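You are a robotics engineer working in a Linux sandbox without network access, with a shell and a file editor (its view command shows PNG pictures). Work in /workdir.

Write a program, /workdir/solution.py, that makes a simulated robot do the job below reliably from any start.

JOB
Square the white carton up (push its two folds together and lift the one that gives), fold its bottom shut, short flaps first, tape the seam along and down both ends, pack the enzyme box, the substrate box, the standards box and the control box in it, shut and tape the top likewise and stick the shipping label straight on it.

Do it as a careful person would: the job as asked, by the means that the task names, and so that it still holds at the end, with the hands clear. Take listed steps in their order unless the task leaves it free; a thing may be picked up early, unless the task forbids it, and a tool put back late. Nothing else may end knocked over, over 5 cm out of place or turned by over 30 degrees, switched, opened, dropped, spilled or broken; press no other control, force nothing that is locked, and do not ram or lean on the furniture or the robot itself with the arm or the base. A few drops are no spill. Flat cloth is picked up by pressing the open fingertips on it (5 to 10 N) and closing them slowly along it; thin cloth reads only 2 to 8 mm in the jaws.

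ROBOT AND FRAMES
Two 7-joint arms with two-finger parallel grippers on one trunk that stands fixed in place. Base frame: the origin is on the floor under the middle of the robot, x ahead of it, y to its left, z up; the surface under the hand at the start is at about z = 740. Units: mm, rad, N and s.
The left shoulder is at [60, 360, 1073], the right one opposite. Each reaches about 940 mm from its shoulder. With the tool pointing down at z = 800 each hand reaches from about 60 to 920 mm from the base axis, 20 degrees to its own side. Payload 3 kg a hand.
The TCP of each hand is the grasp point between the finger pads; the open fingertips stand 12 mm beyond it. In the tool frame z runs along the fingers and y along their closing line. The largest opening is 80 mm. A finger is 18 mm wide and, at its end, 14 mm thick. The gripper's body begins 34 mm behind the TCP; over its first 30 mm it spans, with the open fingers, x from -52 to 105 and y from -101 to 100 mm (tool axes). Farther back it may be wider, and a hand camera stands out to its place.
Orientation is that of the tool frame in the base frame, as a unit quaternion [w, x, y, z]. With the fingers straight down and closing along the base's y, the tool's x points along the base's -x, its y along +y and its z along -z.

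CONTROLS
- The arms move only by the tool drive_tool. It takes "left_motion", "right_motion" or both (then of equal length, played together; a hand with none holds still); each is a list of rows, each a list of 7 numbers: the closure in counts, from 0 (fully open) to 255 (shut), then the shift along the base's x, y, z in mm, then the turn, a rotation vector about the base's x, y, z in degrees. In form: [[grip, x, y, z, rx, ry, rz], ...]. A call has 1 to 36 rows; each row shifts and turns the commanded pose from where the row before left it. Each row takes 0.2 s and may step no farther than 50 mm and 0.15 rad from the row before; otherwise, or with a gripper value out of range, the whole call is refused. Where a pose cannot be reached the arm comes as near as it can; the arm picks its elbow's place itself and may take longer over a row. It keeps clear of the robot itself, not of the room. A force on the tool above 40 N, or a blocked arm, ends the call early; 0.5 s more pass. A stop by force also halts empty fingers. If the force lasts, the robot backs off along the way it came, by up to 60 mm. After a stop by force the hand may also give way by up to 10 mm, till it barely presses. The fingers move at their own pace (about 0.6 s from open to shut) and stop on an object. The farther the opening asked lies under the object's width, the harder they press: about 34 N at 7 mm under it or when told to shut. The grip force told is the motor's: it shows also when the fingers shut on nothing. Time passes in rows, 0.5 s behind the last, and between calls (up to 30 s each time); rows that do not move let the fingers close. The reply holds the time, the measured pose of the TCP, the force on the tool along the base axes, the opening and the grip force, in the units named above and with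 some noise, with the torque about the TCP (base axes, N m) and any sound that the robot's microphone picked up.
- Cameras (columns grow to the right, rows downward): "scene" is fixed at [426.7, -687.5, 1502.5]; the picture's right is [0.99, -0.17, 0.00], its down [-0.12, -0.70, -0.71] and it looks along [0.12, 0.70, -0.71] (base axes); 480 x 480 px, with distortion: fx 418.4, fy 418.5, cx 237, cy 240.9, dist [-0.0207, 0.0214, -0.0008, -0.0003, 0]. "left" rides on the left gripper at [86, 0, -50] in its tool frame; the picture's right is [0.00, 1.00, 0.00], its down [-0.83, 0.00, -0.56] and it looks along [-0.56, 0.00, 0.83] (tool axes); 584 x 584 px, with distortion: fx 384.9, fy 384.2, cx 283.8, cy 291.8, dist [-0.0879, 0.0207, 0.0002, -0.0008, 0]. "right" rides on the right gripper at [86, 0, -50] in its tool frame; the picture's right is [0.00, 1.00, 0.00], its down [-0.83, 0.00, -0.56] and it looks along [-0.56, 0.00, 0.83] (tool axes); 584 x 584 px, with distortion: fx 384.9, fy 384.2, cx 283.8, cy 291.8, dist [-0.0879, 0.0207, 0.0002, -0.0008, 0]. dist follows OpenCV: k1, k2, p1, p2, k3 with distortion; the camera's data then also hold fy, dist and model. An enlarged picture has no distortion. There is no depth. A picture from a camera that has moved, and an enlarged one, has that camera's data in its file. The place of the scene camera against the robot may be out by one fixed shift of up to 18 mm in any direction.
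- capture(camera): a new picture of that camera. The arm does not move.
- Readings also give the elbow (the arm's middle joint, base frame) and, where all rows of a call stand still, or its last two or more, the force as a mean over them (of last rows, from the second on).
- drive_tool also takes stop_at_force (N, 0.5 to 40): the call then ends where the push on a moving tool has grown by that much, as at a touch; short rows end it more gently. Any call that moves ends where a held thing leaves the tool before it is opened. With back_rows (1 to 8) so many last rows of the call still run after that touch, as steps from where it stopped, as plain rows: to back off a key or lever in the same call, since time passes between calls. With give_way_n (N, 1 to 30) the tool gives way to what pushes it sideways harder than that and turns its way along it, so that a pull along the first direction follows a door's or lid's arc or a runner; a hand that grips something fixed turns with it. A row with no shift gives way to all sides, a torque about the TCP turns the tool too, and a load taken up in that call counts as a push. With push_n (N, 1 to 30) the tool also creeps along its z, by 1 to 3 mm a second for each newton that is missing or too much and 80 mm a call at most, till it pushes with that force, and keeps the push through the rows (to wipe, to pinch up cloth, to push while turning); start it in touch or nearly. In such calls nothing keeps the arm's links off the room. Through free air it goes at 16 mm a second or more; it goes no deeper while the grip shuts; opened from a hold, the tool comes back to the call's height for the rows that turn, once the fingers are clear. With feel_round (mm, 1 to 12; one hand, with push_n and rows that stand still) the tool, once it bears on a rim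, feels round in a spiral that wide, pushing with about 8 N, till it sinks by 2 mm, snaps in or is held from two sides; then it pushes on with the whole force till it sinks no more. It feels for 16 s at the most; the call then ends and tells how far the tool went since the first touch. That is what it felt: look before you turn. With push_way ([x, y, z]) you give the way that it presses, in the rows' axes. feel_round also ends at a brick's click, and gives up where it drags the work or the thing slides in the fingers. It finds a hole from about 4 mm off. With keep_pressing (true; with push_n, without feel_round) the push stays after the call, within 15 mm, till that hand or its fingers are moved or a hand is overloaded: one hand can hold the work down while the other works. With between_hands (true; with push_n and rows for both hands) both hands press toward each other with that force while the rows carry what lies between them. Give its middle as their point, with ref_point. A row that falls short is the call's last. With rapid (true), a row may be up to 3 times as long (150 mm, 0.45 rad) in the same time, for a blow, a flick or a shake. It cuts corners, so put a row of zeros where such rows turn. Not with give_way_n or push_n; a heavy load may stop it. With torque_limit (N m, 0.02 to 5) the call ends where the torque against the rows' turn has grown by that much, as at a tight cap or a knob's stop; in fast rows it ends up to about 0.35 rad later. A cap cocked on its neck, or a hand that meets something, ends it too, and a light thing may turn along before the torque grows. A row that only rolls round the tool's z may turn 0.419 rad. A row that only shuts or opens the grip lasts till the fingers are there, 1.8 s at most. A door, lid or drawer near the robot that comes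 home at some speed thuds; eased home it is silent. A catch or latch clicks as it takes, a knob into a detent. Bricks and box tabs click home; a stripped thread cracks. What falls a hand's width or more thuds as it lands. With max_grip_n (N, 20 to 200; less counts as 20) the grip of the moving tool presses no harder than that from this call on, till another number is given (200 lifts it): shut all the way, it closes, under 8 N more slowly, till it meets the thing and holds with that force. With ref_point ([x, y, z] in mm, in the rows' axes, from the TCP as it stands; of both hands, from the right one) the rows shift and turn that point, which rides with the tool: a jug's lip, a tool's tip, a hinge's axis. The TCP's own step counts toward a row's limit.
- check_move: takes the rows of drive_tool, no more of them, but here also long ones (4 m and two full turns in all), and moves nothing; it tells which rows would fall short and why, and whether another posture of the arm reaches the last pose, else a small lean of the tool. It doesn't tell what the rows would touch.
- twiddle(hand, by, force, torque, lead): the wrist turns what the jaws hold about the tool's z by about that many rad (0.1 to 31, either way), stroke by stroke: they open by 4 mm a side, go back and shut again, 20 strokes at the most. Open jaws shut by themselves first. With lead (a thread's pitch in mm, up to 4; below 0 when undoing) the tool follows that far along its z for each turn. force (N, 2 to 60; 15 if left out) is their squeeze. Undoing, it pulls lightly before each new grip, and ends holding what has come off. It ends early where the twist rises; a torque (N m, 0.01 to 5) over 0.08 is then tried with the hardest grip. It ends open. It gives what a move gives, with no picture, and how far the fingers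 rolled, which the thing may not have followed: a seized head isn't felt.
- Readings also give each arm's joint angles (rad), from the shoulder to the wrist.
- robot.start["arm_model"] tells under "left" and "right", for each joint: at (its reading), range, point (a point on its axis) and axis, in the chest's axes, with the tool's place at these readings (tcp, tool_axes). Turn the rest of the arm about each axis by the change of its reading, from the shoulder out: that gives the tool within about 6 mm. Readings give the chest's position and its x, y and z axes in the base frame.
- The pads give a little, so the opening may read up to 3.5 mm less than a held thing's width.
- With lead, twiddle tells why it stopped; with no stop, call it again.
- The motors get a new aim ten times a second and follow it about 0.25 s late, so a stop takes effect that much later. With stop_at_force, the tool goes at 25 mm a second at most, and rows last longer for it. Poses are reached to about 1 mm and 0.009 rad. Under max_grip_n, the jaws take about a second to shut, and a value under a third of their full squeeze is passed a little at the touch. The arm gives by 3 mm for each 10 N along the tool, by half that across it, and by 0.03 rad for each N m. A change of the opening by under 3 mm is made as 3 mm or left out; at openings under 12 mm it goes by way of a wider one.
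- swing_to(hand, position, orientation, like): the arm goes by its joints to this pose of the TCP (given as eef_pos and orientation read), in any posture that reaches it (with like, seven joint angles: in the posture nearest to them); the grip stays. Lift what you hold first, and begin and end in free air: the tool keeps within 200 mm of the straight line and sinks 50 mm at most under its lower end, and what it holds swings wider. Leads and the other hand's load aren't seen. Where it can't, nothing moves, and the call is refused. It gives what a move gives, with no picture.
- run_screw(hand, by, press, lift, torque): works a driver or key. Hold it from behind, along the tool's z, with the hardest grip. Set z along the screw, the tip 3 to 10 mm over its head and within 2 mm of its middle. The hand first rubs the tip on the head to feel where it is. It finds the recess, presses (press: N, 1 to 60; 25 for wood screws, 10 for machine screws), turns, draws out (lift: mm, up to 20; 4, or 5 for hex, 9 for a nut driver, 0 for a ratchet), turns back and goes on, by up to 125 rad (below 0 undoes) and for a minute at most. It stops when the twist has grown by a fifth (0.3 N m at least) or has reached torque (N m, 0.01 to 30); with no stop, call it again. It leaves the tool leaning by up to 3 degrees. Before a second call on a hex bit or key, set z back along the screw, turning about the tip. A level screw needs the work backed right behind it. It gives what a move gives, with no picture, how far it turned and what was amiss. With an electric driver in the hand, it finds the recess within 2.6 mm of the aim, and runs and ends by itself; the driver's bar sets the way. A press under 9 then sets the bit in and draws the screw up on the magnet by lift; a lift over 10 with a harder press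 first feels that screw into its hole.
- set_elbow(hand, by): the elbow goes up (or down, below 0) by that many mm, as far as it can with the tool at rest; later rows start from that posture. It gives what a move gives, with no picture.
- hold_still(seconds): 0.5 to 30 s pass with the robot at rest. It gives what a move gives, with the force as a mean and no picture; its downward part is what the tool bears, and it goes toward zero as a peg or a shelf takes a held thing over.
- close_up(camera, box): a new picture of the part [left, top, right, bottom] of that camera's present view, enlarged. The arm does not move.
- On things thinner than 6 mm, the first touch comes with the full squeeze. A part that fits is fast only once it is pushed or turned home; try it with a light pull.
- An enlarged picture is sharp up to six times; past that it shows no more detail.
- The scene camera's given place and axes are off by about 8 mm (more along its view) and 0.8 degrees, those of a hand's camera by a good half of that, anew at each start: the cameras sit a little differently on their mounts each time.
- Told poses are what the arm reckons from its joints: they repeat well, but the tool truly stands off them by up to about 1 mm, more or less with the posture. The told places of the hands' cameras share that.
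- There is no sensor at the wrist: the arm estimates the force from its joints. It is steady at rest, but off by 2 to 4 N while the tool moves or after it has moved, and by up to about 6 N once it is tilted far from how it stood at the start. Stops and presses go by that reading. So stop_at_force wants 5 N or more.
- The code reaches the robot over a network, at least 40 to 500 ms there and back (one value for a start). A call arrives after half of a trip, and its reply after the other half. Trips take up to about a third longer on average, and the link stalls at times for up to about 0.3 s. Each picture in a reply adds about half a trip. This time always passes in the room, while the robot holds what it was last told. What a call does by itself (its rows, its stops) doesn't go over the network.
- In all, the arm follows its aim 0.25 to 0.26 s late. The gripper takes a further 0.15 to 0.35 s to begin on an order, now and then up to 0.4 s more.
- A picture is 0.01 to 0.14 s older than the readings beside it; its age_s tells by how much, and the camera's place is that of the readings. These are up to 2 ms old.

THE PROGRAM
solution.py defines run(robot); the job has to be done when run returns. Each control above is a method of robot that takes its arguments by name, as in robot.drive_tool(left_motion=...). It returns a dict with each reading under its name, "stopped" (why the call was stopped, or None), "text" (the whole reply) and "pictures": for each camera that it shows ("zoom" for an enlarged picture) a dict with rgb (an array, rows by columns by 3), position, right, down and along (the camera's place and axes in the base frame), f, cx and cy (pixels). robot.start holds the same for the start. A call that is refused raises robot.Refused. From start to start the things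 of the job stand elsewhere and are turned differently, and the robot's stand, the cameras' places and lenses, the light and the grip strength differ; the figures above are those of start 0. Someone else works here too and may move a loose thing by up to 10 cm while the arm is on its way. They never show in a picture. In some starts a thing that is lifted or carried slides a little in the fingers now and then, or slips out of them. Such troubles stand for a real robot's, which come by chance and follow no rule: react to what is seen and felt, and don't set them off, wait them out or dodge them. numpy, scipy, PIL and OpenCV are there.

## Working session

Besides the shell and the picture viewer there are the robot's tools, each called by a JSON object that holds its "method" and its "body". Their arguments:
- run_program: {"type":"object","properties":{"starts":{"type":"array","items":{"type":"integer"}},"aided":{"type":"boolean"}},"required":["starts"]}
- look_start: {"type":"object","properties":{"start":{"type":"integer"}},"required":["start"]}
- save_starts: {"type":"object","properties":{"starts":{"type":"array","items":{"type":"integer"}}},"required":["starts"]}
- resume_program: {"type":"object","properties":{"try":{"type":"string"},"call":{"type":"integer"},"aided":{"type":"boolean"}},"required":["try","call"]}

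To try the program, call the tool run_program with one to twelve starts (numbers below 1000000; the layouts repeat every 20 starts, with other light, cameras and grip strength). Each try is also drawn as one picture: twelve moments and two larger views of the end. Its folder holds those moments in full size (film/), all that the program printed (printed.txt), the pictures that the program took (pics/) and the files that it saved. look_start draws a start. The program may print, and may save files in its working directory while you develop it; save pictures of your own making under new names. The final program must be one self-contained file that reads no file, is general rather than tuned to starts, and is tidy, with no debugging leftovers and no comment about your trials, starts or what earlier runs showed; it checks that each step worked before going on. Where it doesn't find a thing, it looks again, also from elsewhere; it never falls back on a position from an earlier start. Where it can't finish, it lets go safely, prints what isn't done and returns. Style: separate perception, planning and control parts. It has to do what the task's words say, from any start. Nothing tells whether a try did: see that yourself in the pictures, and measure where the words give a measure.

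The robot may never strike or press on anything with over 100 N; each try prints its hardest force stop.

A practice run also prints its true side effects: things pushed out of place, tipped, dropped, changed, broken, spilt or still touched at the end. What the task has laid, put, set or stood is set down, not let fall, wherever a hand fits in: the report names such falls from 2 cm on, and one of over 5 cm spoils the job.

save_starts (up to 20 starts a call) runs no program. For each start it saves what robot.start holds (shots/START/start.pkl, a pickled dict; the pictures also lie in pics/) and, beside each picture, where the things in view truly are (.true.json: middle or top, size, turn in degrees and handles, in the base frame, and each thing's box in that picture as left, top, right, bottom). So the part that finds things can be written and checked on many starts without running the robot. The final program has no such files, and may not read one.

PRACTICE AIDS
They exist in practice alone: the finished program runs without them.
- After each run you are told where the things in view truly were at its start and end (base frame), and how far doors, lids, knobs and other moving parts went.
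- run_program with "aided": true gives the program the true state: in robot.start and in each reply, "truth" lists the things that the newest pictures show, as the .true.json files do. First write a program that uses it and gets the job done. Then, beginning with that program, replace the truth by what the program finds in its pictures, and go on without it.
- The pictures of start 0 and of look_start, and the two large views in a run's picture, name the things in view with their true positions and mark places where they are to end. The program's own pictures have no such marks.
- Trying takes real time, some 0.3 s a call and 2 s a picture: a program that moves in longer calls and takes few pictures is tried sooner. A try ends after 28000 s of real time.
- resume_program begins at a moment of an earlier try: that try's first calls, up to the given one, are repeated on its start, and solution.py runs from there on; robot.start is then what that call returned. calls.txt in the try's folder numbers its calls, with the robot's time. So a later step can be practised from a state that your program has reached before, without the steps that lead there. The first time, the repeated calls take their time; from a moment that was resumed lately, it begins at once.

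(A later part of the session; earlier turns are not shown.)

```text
truly, at the start (base frame, mm): white carton middle [549.0, 169.0, 742.0], turned -88.0 degrees; enzyme box middle [541.0, 351.0, 758.0], turned 47.0 degrees; white carton inside top [504.0, 167.0, 828.0], turned -88.0 degrees; substrate box middle [496.0, 455.0, 759.0], turned 40.0 degrees; standards box middle [762.0, 315.0, 757.0], turned 15.0 degrees; control box middle [636.0, 380.0, 756.0], turned -39.0 degrees; shipping label middle [670.0, -355.0, 815.0], turned -88.0 degrees; white carton back wall middle [555.0, -1.0, 752.0], turned to 178.0 degrees (shut 90.0, open 0.0); white carton right wall middle [557.0, -36.0, 745.0], turned to 2.0 degrees (shut 90.0, open 0.0); white carton back bottom flap middle [462.0, -4.0, 752.0], turned to 0.0 degrees (shut 90.0, open 0.0); white carton back top flap middle [649.0, 3.0, 752.0], turned to 0.0 degrees (shut 90.0, open 0.0); white carton right bottom flap middle [467.0, -39.0, 745.0], turned to -0.0 degrees (shut 90.0, open 0.0); white carton left wall middle [547.0, 204.0, 749.0], turned to 2.0 degrees (shut 90.0, open 0.0); white carton front bottom flap middle [455.0, 165.0, 742.0], turned to 0.0 degrees (shut 90.0, open 0.0); white carton front top flap middle [642.0, 173.0, 742.0], turned to 0.0 degrees (shut 90.0, open 0.0); blue tape gun middle [612.0, -184.0, 769.0], turned -6.0 degrees
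truly, at the end (base frame, mm): enzyme box middle [541.0, 351.0, 758.0], turned 47.0 degrees; white carton inside top [504.0, 167.0, 828.0], turned -88.0 degrees; substrate box middle [496.0, 455.0, 759.0], turned 40.0 degrees; standards box middle [762.0, 315.0, 757.0], turned 15.0 degrees; control box middle [636.0, 380.0, 756.0], turned -39.0 degrees; shipping label middle [670.0, -355.0, 815.0], turned -88.0 degrees; label feeder middle [696.0, -354.0, 777.0], turned -88.0 degrees; blue tape gun middle [612.0, -184.0, 769.0], turned -6.0 degrees; white carton right bottom flap middle [467.0, -39.0, 745.0], turned to -0.0 degrees (shut 90.0, open 0.0); white carton right wall middle [557.0, -36.0, 745.0], turned to 2.0 degrees (shut 90.0, open 0.0); white carton back wall middle [555.0, -1.0, 752.0], turned to 178.0 degrees (shut 90.0, open 0.0)
truly, parts that move: white carton back wall turns from 90 (shut) to 0 (open) degrees: 178 at the start, 178 to 178 on the way, 178 at the end; white carton right wall turns from 90 (shut) to 0 (open) degrees: 2 at the start, 2 to 2 on the way, 2 at the end; white carton back bottom flap turns from 90 (shut) to 0 (open) degrees: 0 at the start, 0 to 0 on the way, 0 at the end; white carton back top flap turns from 90 (shut) to 0 (open) degrees: 0 at the start, 0 to 0 on the way, 0 at the end; white carton right bottom flap turns from 90 (shut) to 0 (open) degrees: -0 at the start, -0 to -0 on the way, -0 at the end; white carton left wall turns from 90 (shut) to 0 (open) degrees: 2 at the start, 2 to 2 on the way, 2 at the end; white carton front bottom flap turns from 90 (shut) to 0 (open) degrees: 0 at the start, 0 to 0 on the way, 0 at the end; white carton front top flap turns from 90 (shut) to 0 (open) degrees: 0 at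 the start, 0 to 0 on the way, 0 at the end

start 9: the program ran to its end; ended at 12 s after 12 calls; force stops 0; side effects: none; picture: runs/031_start9/film.png
truly, at the start (base frame, mm): white carton middle [646.0, 157.0, 742.0], turned -67.0 degrees; enzyme box middle [451.0, 365.0, 758.0], turned -97.0 degrees; white carton inside top [605.0, 140.0, 828.0], turned -67.0 degrees; substrate box middle [609.0, 388.0, 759.0], turned -102.0 degrees; standards box middle [735.0, 458.0, 757.0], turned 29.0 degrees; control box middle [833.0, 395.0, 756.0], turned 38.0 degrees; shipping label middle [749.0, -435.0, 815.0], turned -99.0 degrees; blue tape gun middle [655.0, -243.0, 769.0], turned 6.0 degrees; white carton back bottom flap middle [626.0, -36.0, 752.0], turned to 0.0 degrees (shut 90.0, open 0.0); white carton back wall middle [712.0, 1.0, 752.0], turned to 178.0 degrees (shut 90.0, open 0.0); white carton left bottom flap middle [550.0, 155.0, 749.0], turned to 0.0 degrees (shut 90.0, open 0.0); white carton back top flap middle [799.0, 37.0, 752.0], turned to 0.0 degrees (shut 90.0, open 0.0); white carton left wall middle [633.0, 190.0, 749.0], turned to 2.0 degrees (shut 90.0, open 0.0); white carton front bottom flap middle [560.0, 121.0, 742.0], turned to 0.0 degrees (shut 90.0, open 0.0); white carton left top flap middle [716.0, 225.0, 749.0], turned to 0.0 degrees (shut 90.0, open 0.0); leaflet middle [1004.0, -15.0, 873.0], turned -91.0 degrees
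truly, at the end (base frame, mm): white carton middle [646.0, 157.0, 742.0], turned -67.0 degrees; enzyme box middle [451.0, 365.0, 758.0], turned -97.0 degrees; white carton inside top [605.0, 140.0, 828.0], turned -67.0 degrees; substrate box middle [609.0, 388.0, 759.0], turned -102.0 degrees; standards box middle [735.0, 458.0, 757.0], turned 29.0 degrees; control box middle [833.0, 395.0, 756.0], turned 38.0 degrees; shipping label middle [749.0, -435.0, 815.0], turned -99.0 degrees; blue tape gun middle [655.0, -243.0, 769.0], turned 6.0 degrees; label feeder middle [775.0, -439.0, 777.0], turned -99.0 degrees; white carton right bottom flap middle [643.0, -67.0, 745.0], turned to -0.0 degrees (shut 90.0, open 0.0)
truly, parts that move: white carton back bottom flap turns from 90 (shut) to 0 (open) degrees: 0 at the start, 0 to 0 on the way, 0 at the end; white carton back wall turns from 90 (shut) to 0 (open) degrees: 178 at the start, 178 to 178 on the way, 178 at the end; white carton left bottom flap turns from 90 (shut) to 0 (open) degrees: 0 at the start, 0 to 0 on the way, 0 at the end; white carton back top flap turns from 90 (shut) to 0 (open) degrees: 0 at the start, 0 to 0 on the way, 0 at the end; white carton left wall turns from 90 (shut) to 0 (open) degrees: 2 at the start, 2 to 2 on the way, 2 at the end; white carton front bottom flap turns from 90 (shut) to 0 (open) degrees: 0 at the start, 0 to 0 on the way, 0 at the end; white carton left top flap turns from 90 (shut) to 0 (open) degrees: 0 at the start, 0 to 0 on the way, 0 at the end; white carton front top flap turns from 90 (shut) to 0 (open) degrees: 0 at the start, 0 to 0 on the way, 0 at the end

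start 10: the program ran to its end; ended at 12 s after 12 calls; force stops 0; side effects: none; picture: runs/031_start10/film.png
truly, at the start (base frame, mm): enzyme box middle [416.0, 236.0, 758.0], turned -26.0 degrees; white carton inside top [561.0, 123.0, 828.0], turned -123.0 degrees; substrate box middle [618.0, 333.0, 759.0], turned 88.0 degrees; standards box middle [430.0, 455.0, 757.0], turned 113.0 degrees; control box middle [763.0, 227.0, 756.0], turned -139.0 degrees; shipping label middle [659.0, -445.0, 815.0], turned -92.0 degrees; white carton back top flap middle [583.0, -95.0, 752.0], turned to 0.0 degrees (shut 90.0, open 0.0); blue tape gun middle [606.0, -280.0, 769.0], turned -8.0 degrees; white carton back wall middle [505.0, -43.0, 752.0], turned to 178.0 degrees (shut 90.0, open 0.0); white carton left bottom flap middle [542.0, 178.0, 749.0], turned to 0.0 degrees (shut 90.0, open 0.0); white carton front bottom flap middle [520.0, 150.0, 742.0], turned to 0.0 degrees (shut 90.0, open 0.0); white carton front top flap middle [677.0, 47.0, 742.0], turned to 0.0 degrees (shut 90.0, open 0.0); white carton left top flap middle [693.0, 79.0, 749.0], turned to 0.0 degrees (shut 90.0, open 0.0); white carton back bottom flap middle [427.0, 8.0, 752.0], turned to 0.0 degrees (shut 90.0, open 0.0); white carton left wall middle [618.0, 128.0, 749.0], turned to 2.0 degrees (shut 90.0, open 0.0); label feeder middle [685.0, -445.0, 777.0], turned -92.0 degrees
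truly, at the end (base frame, mm): enzyme box middle [416.0, 236.0, 758.0], turned -26.0 degrees; white carton inside top [561.0, 123.0, 828.0], turned -123.0 degrees; substrate box middle [618.0, 333.0, 759.0], turned 88.0 degrees; standards box middle [430.0, 455.0, 757.0], turned 113.0 degrees; control box middle [763.0, 227.0, 756.0], turned -139.0 degrees; shipping label middle [659.0, -445.0, 815.0], turned -92.0 degrees; blue tape gun middle [606.0, -280.0, 769.0], turned -8.0 degrees; label feeder middle [685.0, -445.0, 777.0], turned -92.0 degrees; white carton right top flap middle [561.0, -122.0, 745.0], turned to -0.0 degrees (shut 90.0, open 0.0); white carton back top flap middle [583.0, -95.0, 752.0], turned to 0.0 degrees (shut 90.0, open 0.0); white carton right wall middle [486.0, -73.0, 745.0], turned to 2.0 degrees (shut 90.0, open 0.0); white carton back wall middle [505.0, -43.0, 752.0], turned to 178.0 degrees (shut 90.0, open 0.0)
truly, parts that move: white carton back top flap turns from 90 (shut) to 0 (open) degrees: 0 at the start, 0 to 0 on the way, 0 at the end; white carton back wall turns from 90 (shut) to 0 (open) degrees: 178 at the start, 178 to 178 on the way, 178 at the end; white carton left bottom flap turns from 90 (shut) to 0 (open) degrees: 0 at the start, 0 to 0 on the way, 0 at the end; white carton front bottom flap turns from 90 (shut) to 0 (open) degrees: 0 at the start, 0 to 0 on the way, 0 at the end; white carton front top flap turns from 90 (shut) to 0 (open) degrees: 0 at the start, 0 to 0 on the way, 0 at the end; white carton left top flap turns from 90 (shut) to 0 (open) degrees: 0 at the start, 0 to 0 on the way, 0 at the end; white carton back bottom flap turns from 90 (shut) to 0 (open) degrees: 0 at the start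, 0 to 0 on the way, 0 at the end; white carton left wall turns from 90 (shut) to 0 (open) degrees: 2 at the start, 2 to 2 on the way, 2 at the end

start 11: the program ran to its end; ended at 12 s after 12 calls; force stops 0; side effects: none; picture: runs/031_start11/film.png
truly, at the start (base frame, mm): white carton middle [497.0, 91.0, 742.0], turned -73.0 degrees; enzyme box middle [717.0, 404.0, 758.0], turned -110.0 degrees; white carton inside top [454.0, 77.0, 828.0], turned -73.0 degrees; substrate box middle [519.0, 287.0, 759.0], turned -109.0 degrees; standards box middle [783.0, 32.0, 757.0], turned 63.0 degrees; control box middle [619.0, 346.0, 756.0], turned -110.0 degrees; shipping label middle [518.0, -415.0, 815.0], turned -84.0 degrees; blue tape gun middle [554.0, -256.0, 769.0], turned -1.0 degrees; white carton left top flap middle [573.0, 151.0, 749.0], turned to 0.0 degrees (shut 90.0, open 0.0); white carton left wall middle [487.0, 124.0, 749.0], turned to 2.0 degrees (shut 90.0, open 0.0); white carton front top flap middle [587.0, 118.0, 742.0], turned to 0.0 degrees (shut 90.0, open 0.0); white carton back wall middle [547.0, -72.0, 752.0], turned to 178.0 degrees (shut 90.0, open 0.0); white carton back top flap middle [637.0, -44.0, 752.0], turned to 0.0 degrees (shut 90.0, open 0.0); white carton left bottom flap middle [401.0, 97.0, 749.0], turned to 0.0 degrees (shut 90.0, open 0.0); white carton back bottom flap middle [458.0, -99.0, 752.0], turned to 0.0 degrees (shut 90.0, open 0.0); label feeder middle [544.0, -412.0, 777.0], turned -84.0 degrees
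truly, at the end (base frame, mm): enzyme box middle [717.0, 404.0, 758.0], turned -110.0 degrees; white carton inside top [454.0, 77.0, 828.0], turned -73.0 degrees; substrate box middle [519.0, 287.0, 759.0], turned -109.0 degrees; standards box middle [783.0, 32.0, 757.0], turned 63.0 degrees; control box middle [619.0, 346.0, 756.0], turned -110.0 degrees; shipping label middle [518.0, -415.0, 815.0], turned -84.0 degrees; label feeder middle [544.0, -412.0, 777.0], turned -84.0 degrees; blue tape gun middle [554.0, -256.0, 769.0], turned -1.0 degrees; white carton right bottom flap middle [472.0, -132.0, 745.0], turned to -0.0 degrees (shut 90.0, open 0.0); white carton back bottom flap middle [458.0, -99.0, 752.0], turned to 0.0 degrees (shut 90.0, open 0.0); white carton right wall middle [558.0, -105.0, 745.0], turned to 2.0 degrees (shut 90.0, open 0.0); white carton back wall middle [547.0, -72.0, 752.0], turned to 178.0 degrees (shut 90.0, open 0.0); white carton right top flap middle [644.0, -79.0, 745.0], turned to -0.0 degrees (shut 90.0, open 0.0)
truly, parts that move: white carton left top flap turns from 90 (shut) to 0 (open) degrees: 0 at the start, 0 to 0 on the way, 0 at the end; white carton left wall turns from 90 (shut) to 0 (open) degrees: 2 at the start, 2 to 2 on the way, 2 at the end; white carton front top flap turns from 90 (shut) to 0 (open) degrees: 0 at the start, 0 to 0 on the way, 0 at the end; white carton back wall turns from 90 (shut) to 0 (open) degrees: 178 at the start, 178 to 178 on the way, 178 at the end; white carton back top flap turns from 90 (shut) to 0 (open) degrees: 0 at the start, 0 to 0 on the way, 0 at the end; white carton left bottom flap turns from 90 (shut) to 0 (open) degrees: 0 at the start, 0 to 0 on the way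, 0 at the end; white carton back bottom flap turns from 90 (shut) to 0 (open) degrees: 0 at the start, 0 to 0 on the way, 0 at the end; white carton front bottom flap turns from 90 (shut) to 0 (open) degrees: 0 at the start, 0 to 0 on the way, 0 at the end

start 12: the program ran to its end; ended at 14 s after 12 calls; force stops 0; side effects: none; picture: runs/031_start12/film.png
truly, at the start (base frame, mm): white carton middle [581.0, 90.0, 742.0], turned -93.0 degrees; enzyme box middle [472.0, 345.0, 758.0], turned 0.0 degrees; white carton inside top [537.0, 92.0, 828.0], turned -93.0 degrees; substrate box middle [620.0, 319.0, 759.0], turned 176.0 degrees; standards box middle [734.0, 297.0, 757.0], turned 45.0 degrees; control box middle [542.0, 499.0, 756.0], turned -172.0 degrees; white carton back top flap middle [666.0, -85.0, 752.0], turned to 0.0 degrees (shut 90.0, open 0.0); white carton back wall middle [572.0, -80.0, 752.0], turned to 178.0 degrees (shut 90.0, open 0.0); leaflet middle [885.0, -17.0, 873.0], turned -89.0 degrees; blue tape gun middle [664.0, -334.0, 769.0], turned 0.0 degrees; white carton left bottom flap middle [494.0, 130.0, 749.0], turned to 0.0 degrees (shut 90.0, open 0.0); white carton left wall middle [583.0, 125.0, 749.0], turned to 2.0 degrees (shut 90.0, open 0.0); white carton back bottom flap middle [478.0, -75.0, 752.0], turned to 0.0 degrees (shut 90.0, open 0.0); white carton front bottom flap middle [488.0, 95.0, 742.0], turned to 0.0 degrees (shut 90.0, open 0.0); white carton front top flap middle [675.0, 85.0, 742.0], turned to 0.0 degrees (shut 90.0, open 0.0); white carton left top flap middle [673.0, 120.0, 749.0], turned to 0.0 degrees (shut 90.0, open 0.0)
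truly, at the end (base frame, mm): white carton middle [581.0, 90.0, 742.0], turned -93.0 degrees; enzyme box middle [472.0, 345.0, 758.0], turned 0.0 degrees; white carton inside top [537.0, 92.0, 828.0], turned -93.0 degrees; substrate box middle [620.0, 319.0, 759.0], turned 176.0 degrees; standards box middle [734.0, 297.0, 757.0], turned 45.0 degrees; control box middle [542.0, 499.0, 756.0], turned -172.0 degrees; shipping label middle [581.0, -517.0, 815.0], turned -72.0 degrees; blue tape gun middle [664.0, -334.0, 769.0], turned 0.0 degrees; label feeder middle [606.0, -508.0, 777.0], turned -72.0 degrees; white carton right bottom flap middle [480.0, -110.0, 745.0], turned to -0.0 degrees (shut 90.0, open 0.0); white carton right wall middle [570.0, -115.0, 745.0], turned to 2.0 degrees (shut 90.0, open 0.0); white carton back bottom flap middle [478.0, -75.0, 752.0], turned to 0.0 degrees (shut 90.0, open 0.0); white carton back wall middle [572.0, -80.0, 752.0], turned to 178.0 degrees (shut 90.0, open 0.0); white carton right top flap middle [660.0, -120.0, 745.0], turned to -0.0 degrees (shut 90.0, open 0.0); white carton back top flap middle [666.0, -85.0, 752.0], turned to 0.0 degrees (shut 90.0, open 0.0); white carton left wall middle [583.0, 125.0, 749.0], turned to 2.0 degrees (shut 90.0, open 0.0)
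truly, parts that move: white carton back top flap turns from 90 (shut) to 0 (open) degrees: 0 at the start, 0 to 0 on the way, 0 at the end; white carton back wall turns from 90 (shut) to 0 (open) degrees: 178 at the start, 178 to 178 on the way, 178 at the end; white carton left bottom flap turns from 90 (shut) to 0 (open) degrees: 0 at the start, 0 to 0 on the way, 0 at the end; white carton left wall turns from 90 (shut) to 0 (open) degrees: 2 at the start, 2 to 2 on the way, 2 at the end; white carton back bottom flap turns from 90 (shut) to 0 (open) degrees: 0 at the start, 0 to 0 on the way, 0 at the end; white carton front bottom flap turns from 90 (shut) to 0 (open) degrees: 0 at the start, 0 to 0 on the way, 0 at the end; white carton front top flap turns from 90 (shut) to 0 (open) degrees: 0 at the start, 0 to 0 on the way, 0 at the end; white carton left top flap turns from 90 (shut) to 0 (open) degrees: 0 at the start, 0 to 0 on the way, 0 at the end
```

```bash
cd /workdir && ls && ls dev runs && cat dev/lib0.py
```

```text
dev
mk
p
pics
runs
shots
solution.py
start0
tmp
v
dev:
e1.py
e10.py
e11.py
e12.py
e2.py
e3.py
e4.py
e5.py
e6.py
e7.py
e8.py
e9.py
lib0.py
steps.py

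runs:
002_start1
003_start9
004_start1
005_start12
006_start12
007_start12
008_start12
009_start12
010_start12
011_start12
012_start12
013_start12
014_start12
015_start12
016_start12
017_start12
018_start12
019_start12
020_start12
021_start12
022_start12
023_start12
024_start12
025_start12
026_start12
027_start12
028_start12
029_start12
030_start0
031_start1
031_start10
031_start11
031_start12
031_start2
031_start3
031_start4
031_start5
031_start6
031_start7
031_start8
031_start9
import numpy as np, cv2, time
from scipy.spatial.transform import Rotation as Rot
np.set_printoptions(precision=1,suppress=True,linewidth=200)
def A(*a): return np.array(a if len(a)>1 else a[0],float)
def unit(v): v=A(v); return v/np.linalg.norm(v)
X,Y,Z=np.eye(3)
def rot(axis,deg): return Rot.from_rotvec(unit(axis)*np.radians(deg)).as_matrix()
def frame(z,y):
    z=unit(z); y=unit(A(y)-z*np.dot(y,z)); return np.column_stack([np.cross(y,z),y,z])
DOWN=frame(-Z,Y)
def q2R(q): return Rot.from_quat([q[1],q[2],q[3],q[0]]).as_matrix()
def R2q(R): q=Rot.from_matrix(R).as_quat(); return [float(q[3]),float(q[0]),float(q[1]),float(q[2])]
def cnt(mm): return int(round(np.clip(255*(1-mm/80),0,255)))
CAMP=A(86,0,-50); CAMR=np.column_stack([A(0,1,0),unit((-0.827,0,-0.5625)),unit((-0.5625,0,0.827))])
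def cam_pose(eye,target,right):
    a=unit(A(target)-A(eye)); r=unit(A(right)-a*np.dot(right,a)); C=np.column_stack([r,np.cross(a,r),a])
    R=C@CAMR.T; return A(eye)-R@CAMP,R
class Bot:
    def __init__(s,robot):
        s.r=robot; s.T={}; s.upd(robot.start)
        s.cmd={h:s.pose(h) for h in('left','right')}
        s.g={h:(cnt(s.last[h+'_grip_width']) if s.last[h+'_gripper_force']<5 else 255) for h in('left','right')}
    def upd(s,r):
        if 'left_eef_pos' in r: s.last=r
        if r.get('heard'): print('  HEARD',r['time'],r['heard'])
        for t in r.get('truth',[]) or []: s.T[t['name']]=t
        return r
    def pose(s,h): return A(s.last[h+'_eef_pos']),q2R(s.last[h+'_orientation'])
    def F(s,h): return A(s.last[h+'_ft_force'])
    def st(s,tag=''):
        L=s.last
        print(f"{tag} t={L['time']}",L.get('stopped') or '',*[f"\n   {h[0]} p{A(L[h+'_eef_pos'])} d{A(L[h+'_eef_pos'])-s.cmd[h][0]} F{s.F(h)} T{L[h+'_torque']} w{L[h+'_grip_width']} q{np.round(L[h+'_joint angles'],2).tolist()}" for h in('left','right')])
    def path(s,left=None,right=None,step=45,ang=0.14,**kw):
        """waypoints (p,R[,grip mm]) per hand, equal length"""
        W={h:w for h,w in(('left',left),('right',right)) if w is not None}
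        n=len(next(iter(W.values()))); rows={h:[] for h in W}; cur={h:s.cmd[h] for h in W}; poses={h:[] for h in W}
        for i in range(n):
            seg={}
            for h in W:
                w=W[h][i]; p=cur[h][0] if w[0] is None else A(w[0]); R=cur[h][1] if w[1] is None else w[1]
                if len(w)>2: s.g[h]=cnt(w[2])
                seg[h]=(p-cur[h][0],Rot.from_matrix(R@cur[h][1].T).as_rotvec(),cur[h]); cur[h]=(p,R)
            k=max(1,*[int(np.ceil(max(np.linalg.norm(d)/step,np.linalg.norm(v)/ang))) for d,v,_ in seg.values()])
            for h,(d,v,c) in seg.items():
                for j in range(k):
                    rows[h].append([s.g[h],*map(float,d/k),*map(float,np.degrees(v/k))])
                    poses[h].append((c[0]+d*(j+1)/k,Rot.from_rotvec(v*(j+1)/k).as_matrix()@c[1]))
        N=len(next(iter(rows.values())))
        for i in range(0,N,36):
            r=s.upd(s.r.drive_tool(**{h+'_motion':rows[h][i:i+36] for h in W},**kw))
            for h in W: s.cmd[h]=poses[h][min(N,i+36)-1]
            if r['stopped']:
                print('STOP',r['stopped'],*[(h,s.pose(h)[0]) for h in W])
                for h in W: s.cmd[h]=s.pose(h)
                return r['stopped']
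        if 'push_n' in kw or 'give_way_n' in kw:
            for h in W: s.cmd[h]=s.pose(h)
    def go(s,h,p=None,R=None,g=None,**kw):
        return s.path(**{h:[(p,R) if g is None else (p,R,g)]},**kw)
    def by(s,h,d,**kw): return s.go(h,s.cmd[h][0]+A(d),**kw)
    def swing(s,h,p,R,like=None):
        kw={} if like is None else dict(like=[float(x) for x in like])
        r=s.upd(s.r.swing_to(hand=h,position=[float(x) for x in p],orientation=R2q(R),**kw)); s.cmd[h]=s.pose(h); return r['stopped']
    def cap(s,c): return s.upd(s.r.capture(camera=c))['pictures'][c]
    def zoom(s,c,box): return s.upd(s.r.close_up(camera=c,box=[int(b) for b in box]))['pictures']['zoom']
    def zoom_at(s,p,rad,c='scene'):
        if c=='scene':
            if not hasattr(s,'sc'): s.sc=s.r.start['pictures'].get('scene') or s.cap('scene')
            P=s.sc; o=A(P['position']); C=np.column_stack([P['right'],P['down'],P['along']]); f,cx,cy,N=P['f'],P['cx'],P['cy'],480
        else:
            q,R=s.pose(c); o=q+R@CAMP; C=R@CAMR; f,cx,cy,N=385,290,290,584
        v=C.T@(A(p)-o); u=A(cx,cy)+f*v[:2]/v[2]; r=min(f*rad/v[2],N/2-1); u=np.clip(u,r,N-r)
        return s.zoom(c,[u[0]-r,u[1]-r,u[0]+r,u[1]+r])
    def cs(s,tag=''):
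        now={t['name'] for t in s.last.get('truth',[])}
        c=s.T['white carton']
        print(tag,f"t={s.last['time']}",(s.last['stopped'] or '')[:60],'carton',c['centre'],c['yaw'],c['tilt'],' '.join(''.join(w[0] for w in n.split()[2:])+f"={t['now']:.0f}" for n,t in sorted(s.T.items()) if 'now' in t and n in now and abs(t['now'])>.6 and 'back wall' not in n),'FL',s.F('left'),'FR',s.F('right'))

def lean(out,tilt):
    "camera on the 'out' side, hand leaning towards out"
    z=-Z*np.cos(np.radians(tilt))-out*np.sin(np.radians(tilt))
    return frame(z,np.cross(-Z,out))
def axes(b):
    t=b.T['white carton']; c=A(t['centre']); c[2]=740; a=np.radians(t['yaw']); return c,-A(np.cos(a),np.sin(a),0),A(-np.sin(a),np.cos(a),0)
def wrap(a,p=180): return (a+p/2)%p-p/2
def park(b,x0,y):
    for i,n in enumerate(sorted(('enzyme','substrate','standards','control'),key=lambda n:-b.T[n+' box']['centre'][1])):
        t=b.T[n+' box']; p=A(t['centre']); R=rot(Z,wrap(t['yaw']+20)-20)@DOWN; q=A(x0+i*90,y,p[2]+1)
        b.path(left=[(p+Z*100,R,80),(p,R),(p,R,0),(p,R),(p,R),(p+Z*70,R),(q+Z*70,DOWN),(q+Z*10,DOWN),(q,DOWN),(q,DOWN),(q,DOWN,80),(q,DOWN),(q+Z*100,DOWN)])
def gun_grab(b,gx=-35):
    t=b.T['blue tape gun']; G=rot(Z,t['yaw']); o=A(t['centre']); o[2]=740
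    p=o+G@A(gx,-18,32); R=G@DOWN
    b.path(right=[(p+Z*120,R,60),(p+Z*30,R)]); b.go('right',p,step=3,stop_at_force=8); b.st('at gun'); b.zoom_at(p,100); b.cap('right')
    p=b.cmd['right'][0]; gz=p[2]-740; b.gun_home=(p,R); b.roller=DOWN.T@(A(141.5,-50.5,29)-A(gx,-18,gz)); b.gc=DOWN.T@(A(0,0,29)-A(gx,-18,gz))
    b.path(right=[(p,R,0)]*6)
    b.go('right',p+Z*60,step=15)
def gs(b,tag=''):
    t=b.T['blue tape gun']; p,R=b.pose('right')
    print(tag,(b.last['stopped'] or '')[:70],'gun slip',R.T@(A(t['centre'])-p)-b.gc,'h',R.T@(A(t['handles'][0])-p),'roller',p+R@b.roller,'F',b.F('right'),'T',b.last['right_torque'],b.last['right_grip_width'],b.last['right_gripper_force'],[l for l in b.last['text'].split('\n') if 'sound' in l or 'hear' in l])
def gun_pose(b,p,travel,ln):
    "roller centre at p; handle leaning ln degrees towards travel"
    ax=np.cross(travel,Z); R=rot(ax,-ln)@frame(ax,-travel); return p-R@b.roller,R
```

```bash
cd /workdir && cat dev/steps.py && cat dev/e12.py && cat mk v p
```

```text
def drag(b,q):
    c,u,v=axes(b); R=frame(-Z,u); p=c-u*60+Z*26
    b.path(right=[(p+Z*60,R,80),(p+Z*6,R)]); b.go('right',p-Z*4,step=2)
    b.go('right',A(q[0],q[1]-60,b.cmd['right'][0][2]),DOWN,step=10,ang=.03); b.by('right',Z*80); b.cs('drag')
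def square(b):
    c,u,v=axes(b); RL=lean(u,0)
    def tip(p,R,z=6): return p-R@A(-9,0,z),R,50
    def fork(p,t,z): R=rot(v,t)@frame(-Z,u); return p-R@A(0,-40,z),R,80
    D=lambda th:-u*np.cos(np.radians(th))+Z*np.sin(np.radians(th))
    b.path(left=[tip(c+u*135+Z*120,RL)],right=[fork(c-u*305+Z*80,12,12)])
    b.path(left=[tip(c+u*128+Z*8,RL)],right=[fork(c-u*300+Z*5,12,12)],step=15)
    b.path(left=[tip(c+u*119+Z*8,RL)],right=[fork(c-u*294+Z*5,12,12)],step=5)
    b.path(right=[fork(c-u*285+Z*5,12,12)],step=2)
    L=[];Rr=[]
    for th in (8,14,20,30,45,60):
        k=np.clip((th-30)/50,0,1)
        L.append(tip(c+u*(119+4*k)+Z*8+D(th)*25*k,lean(u,40*k))); Rr.append(fork(c-u*(116+min(7,th/6))+Z*3+D(th)*170,12,7))
    def top(th,t=6): R=rot(v,t)@frame(-Z,u); return c-u*123+Z*3+D(th)*170+u*79+Z*3.5-R@A(0,40,12),R,80
    b.path(left=L+[tip(c+u*123+Z*8+D(th)*25,lean(u,40)) for th in (70,80,88)],right=Rr+[top(th) for th in (70,80,88)],step=6,ang=.05)
    off=-Z*3; b.by('right',off); b.cs('press')
    b.path(left=[(b.cmd['left'][0]+u*20+Z*50,None),(b.cmd['left'][0]+u*250+Z*220,DOWN)],step=20)
    b.path(right=[(top(x)[0]+off,None) for x in np.linspace(88,134,20)[1:]]); b.cs('over')
    b.upd(b.r.hold_still(seconds=20)); b.cs()
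    b.path(right=[(top(x)[0]+off,None) for x in np.linspace(134,88,15)[1:]])
    b.by('right',Z*5); b.by('right',Z*5-u*30,step=5); b.by('right',Z*60); b.cs('rel')
def stand(b,q):
    c,u,v=axes(b); th=np.radians(b.T['white carton left wall']['now'])
    R0=frame(v,-Z); R0=rot(Z,25)@R0; E=c+v*135-u*170*np.cos(th); rel=-v*255+Z*175
    p=E+rel; b.path(right=[(p-v*80+Z*70,None),(p-v*70,R0,40)],ang=.1); b.st()
    b.path(right=[(p,R0),(p,R0),(p,R0,0)]+[(p,R0)]*4,step=10); b.cs('pinch'); b.cap('right')
    for a0 in(0,30,60):
        b.path(right=[(E-v*200*np.sin(np.radians(a))+rot(u,a)@rel+Z*1,rot(u,a)@R0) for a in range(a0+3,a0+31,3)]); b.cs(a0+30)
    b.cap('scene'); p,R=b.cmd['right']; m=E-v*(200-88); Q=frame(Z,u).T
    b.path(right=[(m+(A(*q,740)-m)*k+rot(Z,-90*k)@Q@(p-m),rot(Z,-90*k)@Q@R) for k in np.linspace(0,1,25)]); b.cs('yaw'); b.st()
    p,R=b.cmd['right']; b.path(right=[(p,R,40)]*4+[(p+Z*60,R),(p+Z*80-Y*150,DOWN)],step=20); b.cap('scene'); b.cs('free')
sn=lambda a:np.sin(np.radians(a)); cs_=lambda a:np.cos(np.radians(a))
def upright(b):
    "centre on table, long axis (~+x), short axis (~+y)"
    t=b.T['white carton']; a=np.radians(wrap(t['yaw'])); e=A(np.cos(a),np.sin(a),0); n=np.cross(Z,e)
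    now={t['name'] for t in b.last.get('truth',[])}; f=A(t['centre']); m=A(b.T['white carton inside']['top']); s=np.sign((m-f)@n); m=f+s*n*86.75
    for w in('left','right'):
        if f'white carton {w} wall' in now: d=(A(b.T[f'white carton {w} wall']['centre'])-m)@e; m=m+e*(d-np.sign(d)*121.75); break
    h=m[2]+50.5; m[2]=740
    return m,e,n,h
def short_flap(b,hand,s,amax=135,hold=3):
    m,e,n,h=upright(b); out=e*s; cam=-n if hand=='right' else n
    H=m+out*121.75-cam*22; H[2]=h-3.5
    def P(a,dr=0):
        d=Z*np.cos(np.radians(a))-out*np.sin(np.radians(a)); f=out*np.cos(np.radians(a))+Z*np.sin(np.radians(a))
        R=rot(np.cross(out,Z),12*np.clip((a-90)/30,0,1))@lean(cam,0)
        if a<=90: return H+d*(85.5+dr)+f*1.75+out*6*a/90+Z*12,R,0
        return H+d*65.5+f*1.75-R@A(0,14*np.sign(R[:,1]@out),12),R,0
    b.path(**{hand:[P(0,50),P(0,10)]}); b.path(**{hand:[P(0,-1)]},step=3); b.cs('tip')
    for a0,a1 in((0,20),(20,45),(45,90),(90,120),(120,amax)):
        stop=b.path(**{hand:[P(a,-1) for a in np.arange(a0+5,a1+1,5)]}); b.cs(a1); assert not stop or a1>90
    b.upd(b.r.hold_still(seconds=hold)); b.cap(hand)
    b.path(**{hand:[P(a) for a in np.arange(amax,75,-10)]}); b.by(hand,Z*120); b.cs('rel')
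def spread(b,amax=50,hold=3):
    m,e,n,h=upright(b); m[2]=h
    def P(out,a,dr=0,gap=0):
        d=Z*np.cos(np.radians(a))+out*np.sin(np.radians(a)); f=-out*np.cos(np.radians(a))+Z*np.sin(np.radians(a))
        R=lean(out,10); return m+out*86.75+d*(68+dr)+f*(1.75+gap)-R@A(8,0,9),R,60
    both=lambda L,**k:b.path(left=[P(n,*x) for x in L],right=[P(-n,*x) for x in L],**k)
    b.path(left=[P(n,0,70,-60)],right=[P(-n,0,70,-60)])
    print(both([(0,50,15),(0,0,15)],step=15)); b.st()
    both([(a,) for a in range(0,amax+1,5)]); b.cs('spread'); b.upd(b.r.hold_still(seconds=hold))
    both([(a,) for a in range(amax,14,-5)]); b.path(**{k:[(b.cmd[k][0]+Z*70,None),(b.cmd[k][0]+Z*70+s*n*150,None)] for k,s in(('left',1),('right',-1))}); b.cs('rel')
def long_flaps(b,hold=10):
    m,e,n,h=upright(b); m[2]=h
    def P(out,a,r=55,gap=0):
        d=Z*np.cos(np.radians(a))-out*np.sin(np.radians(a)); f=out*np.cos(np.radians(a))+Z*np.sin(np.radians(a))
        R=lean(out,np.interp(a,(-30,60),(55,35))); return m+out*86.75+d*r+f*(1.75+gap+5)-R@A(-4,0,7),R,70
    both=lambda L,**k:b.path(left=[P(n,*x) for x in L],right=[P(-n,*x) for x in L],**k)
    up=lambda w:(w[0]+Z*80,)+w[1:]
    b.path(left=[up(P(n,-30,70,30))],right=[up(P(-n,-30,70,30))]); both([(-30,70,30),(-30,70,5)],step=15)
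    for a0,a1 in((-30,0),(0,10),(10,20),(20,50),(50,90)):
        stop=both([(a,np.interp(a,(30,90),(70,55))) for a in range(a0+2,a1+1,2)]); b.cs(a1); assert not stop
    b.st(); b.upd(b.r.hold_still(seconds=hold)); b.cs()
    both([(a,) for a in range(90,30,-5)]); b.path(**{k:[(b.cmd[k][0]+Z*70+s*n*150,None)] for k,s in(('left',1),('right',-1))}); b.cs('rel')
def hold_down(b,x=-75,tilt=20):
    m,e,n,h=upright(b); m[2]=h+1.75; R=lean(-e,tilt); p=m+e*x+Z*5-R@A(4,0,7)
    b.path(left=[(p+Z*120,R,44),(p+Z*80,R)]); b.go('left',p-Z*6,step=4); b.cs('held')
import json
def run(robot):
    b=Bot(robot)
    V=[((470,330,1290),(610,330,740),0),((520,130,1270),(600,20,740),-60),((600,400,1170),(680,100,780),-105),((420,330,1130),(720,170,780),35)]
    def P(i,s):
        eye,tg,yaw=V[i]; M=A(1,s,1); return cam_pose(A(eye)*M,A(tg)*M,rot(Z,yaw*s)@Y)
    for i,j in((0,1),(3,2),(2,0),(1,3)):
        b.path(left=[P(i,1)]*3,right=[P(j,-1)]*3); b.cap('left'); b.cap('right')
        for h in('left','right'):
            d=np.linalg.norm(b.pose(h)[0]-b.cmd[h][0])
            if d>3: print(h,i,j,d)
    json.dump(b.T,open('truth.json','w'))
#!/bin/bash
cd /workdir/dev; cat "$@" > ../solution.py
#!/bin/bash
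# v [cols size] : montage of the last run's pictures (regex filter in $F, run dir in $R)
cd /workdir/runs; d=${R:-$(ls -d * | sort -n | tail -1)}; cd $d*/pics
python3 /workdir/tmp/mont.py /workdir/tmp/m1.jpg ${1:-4} ${2:-400} $(ls *.png | grep -v ^000 | grep -E "${F:-.}" | sort -n | tail -${N:-24})
#!/bin/bash
cd /workdir/runs; d=${R:-$(ls -d * | sort -n | tail -1)}; cat $d*/printed.txt
```

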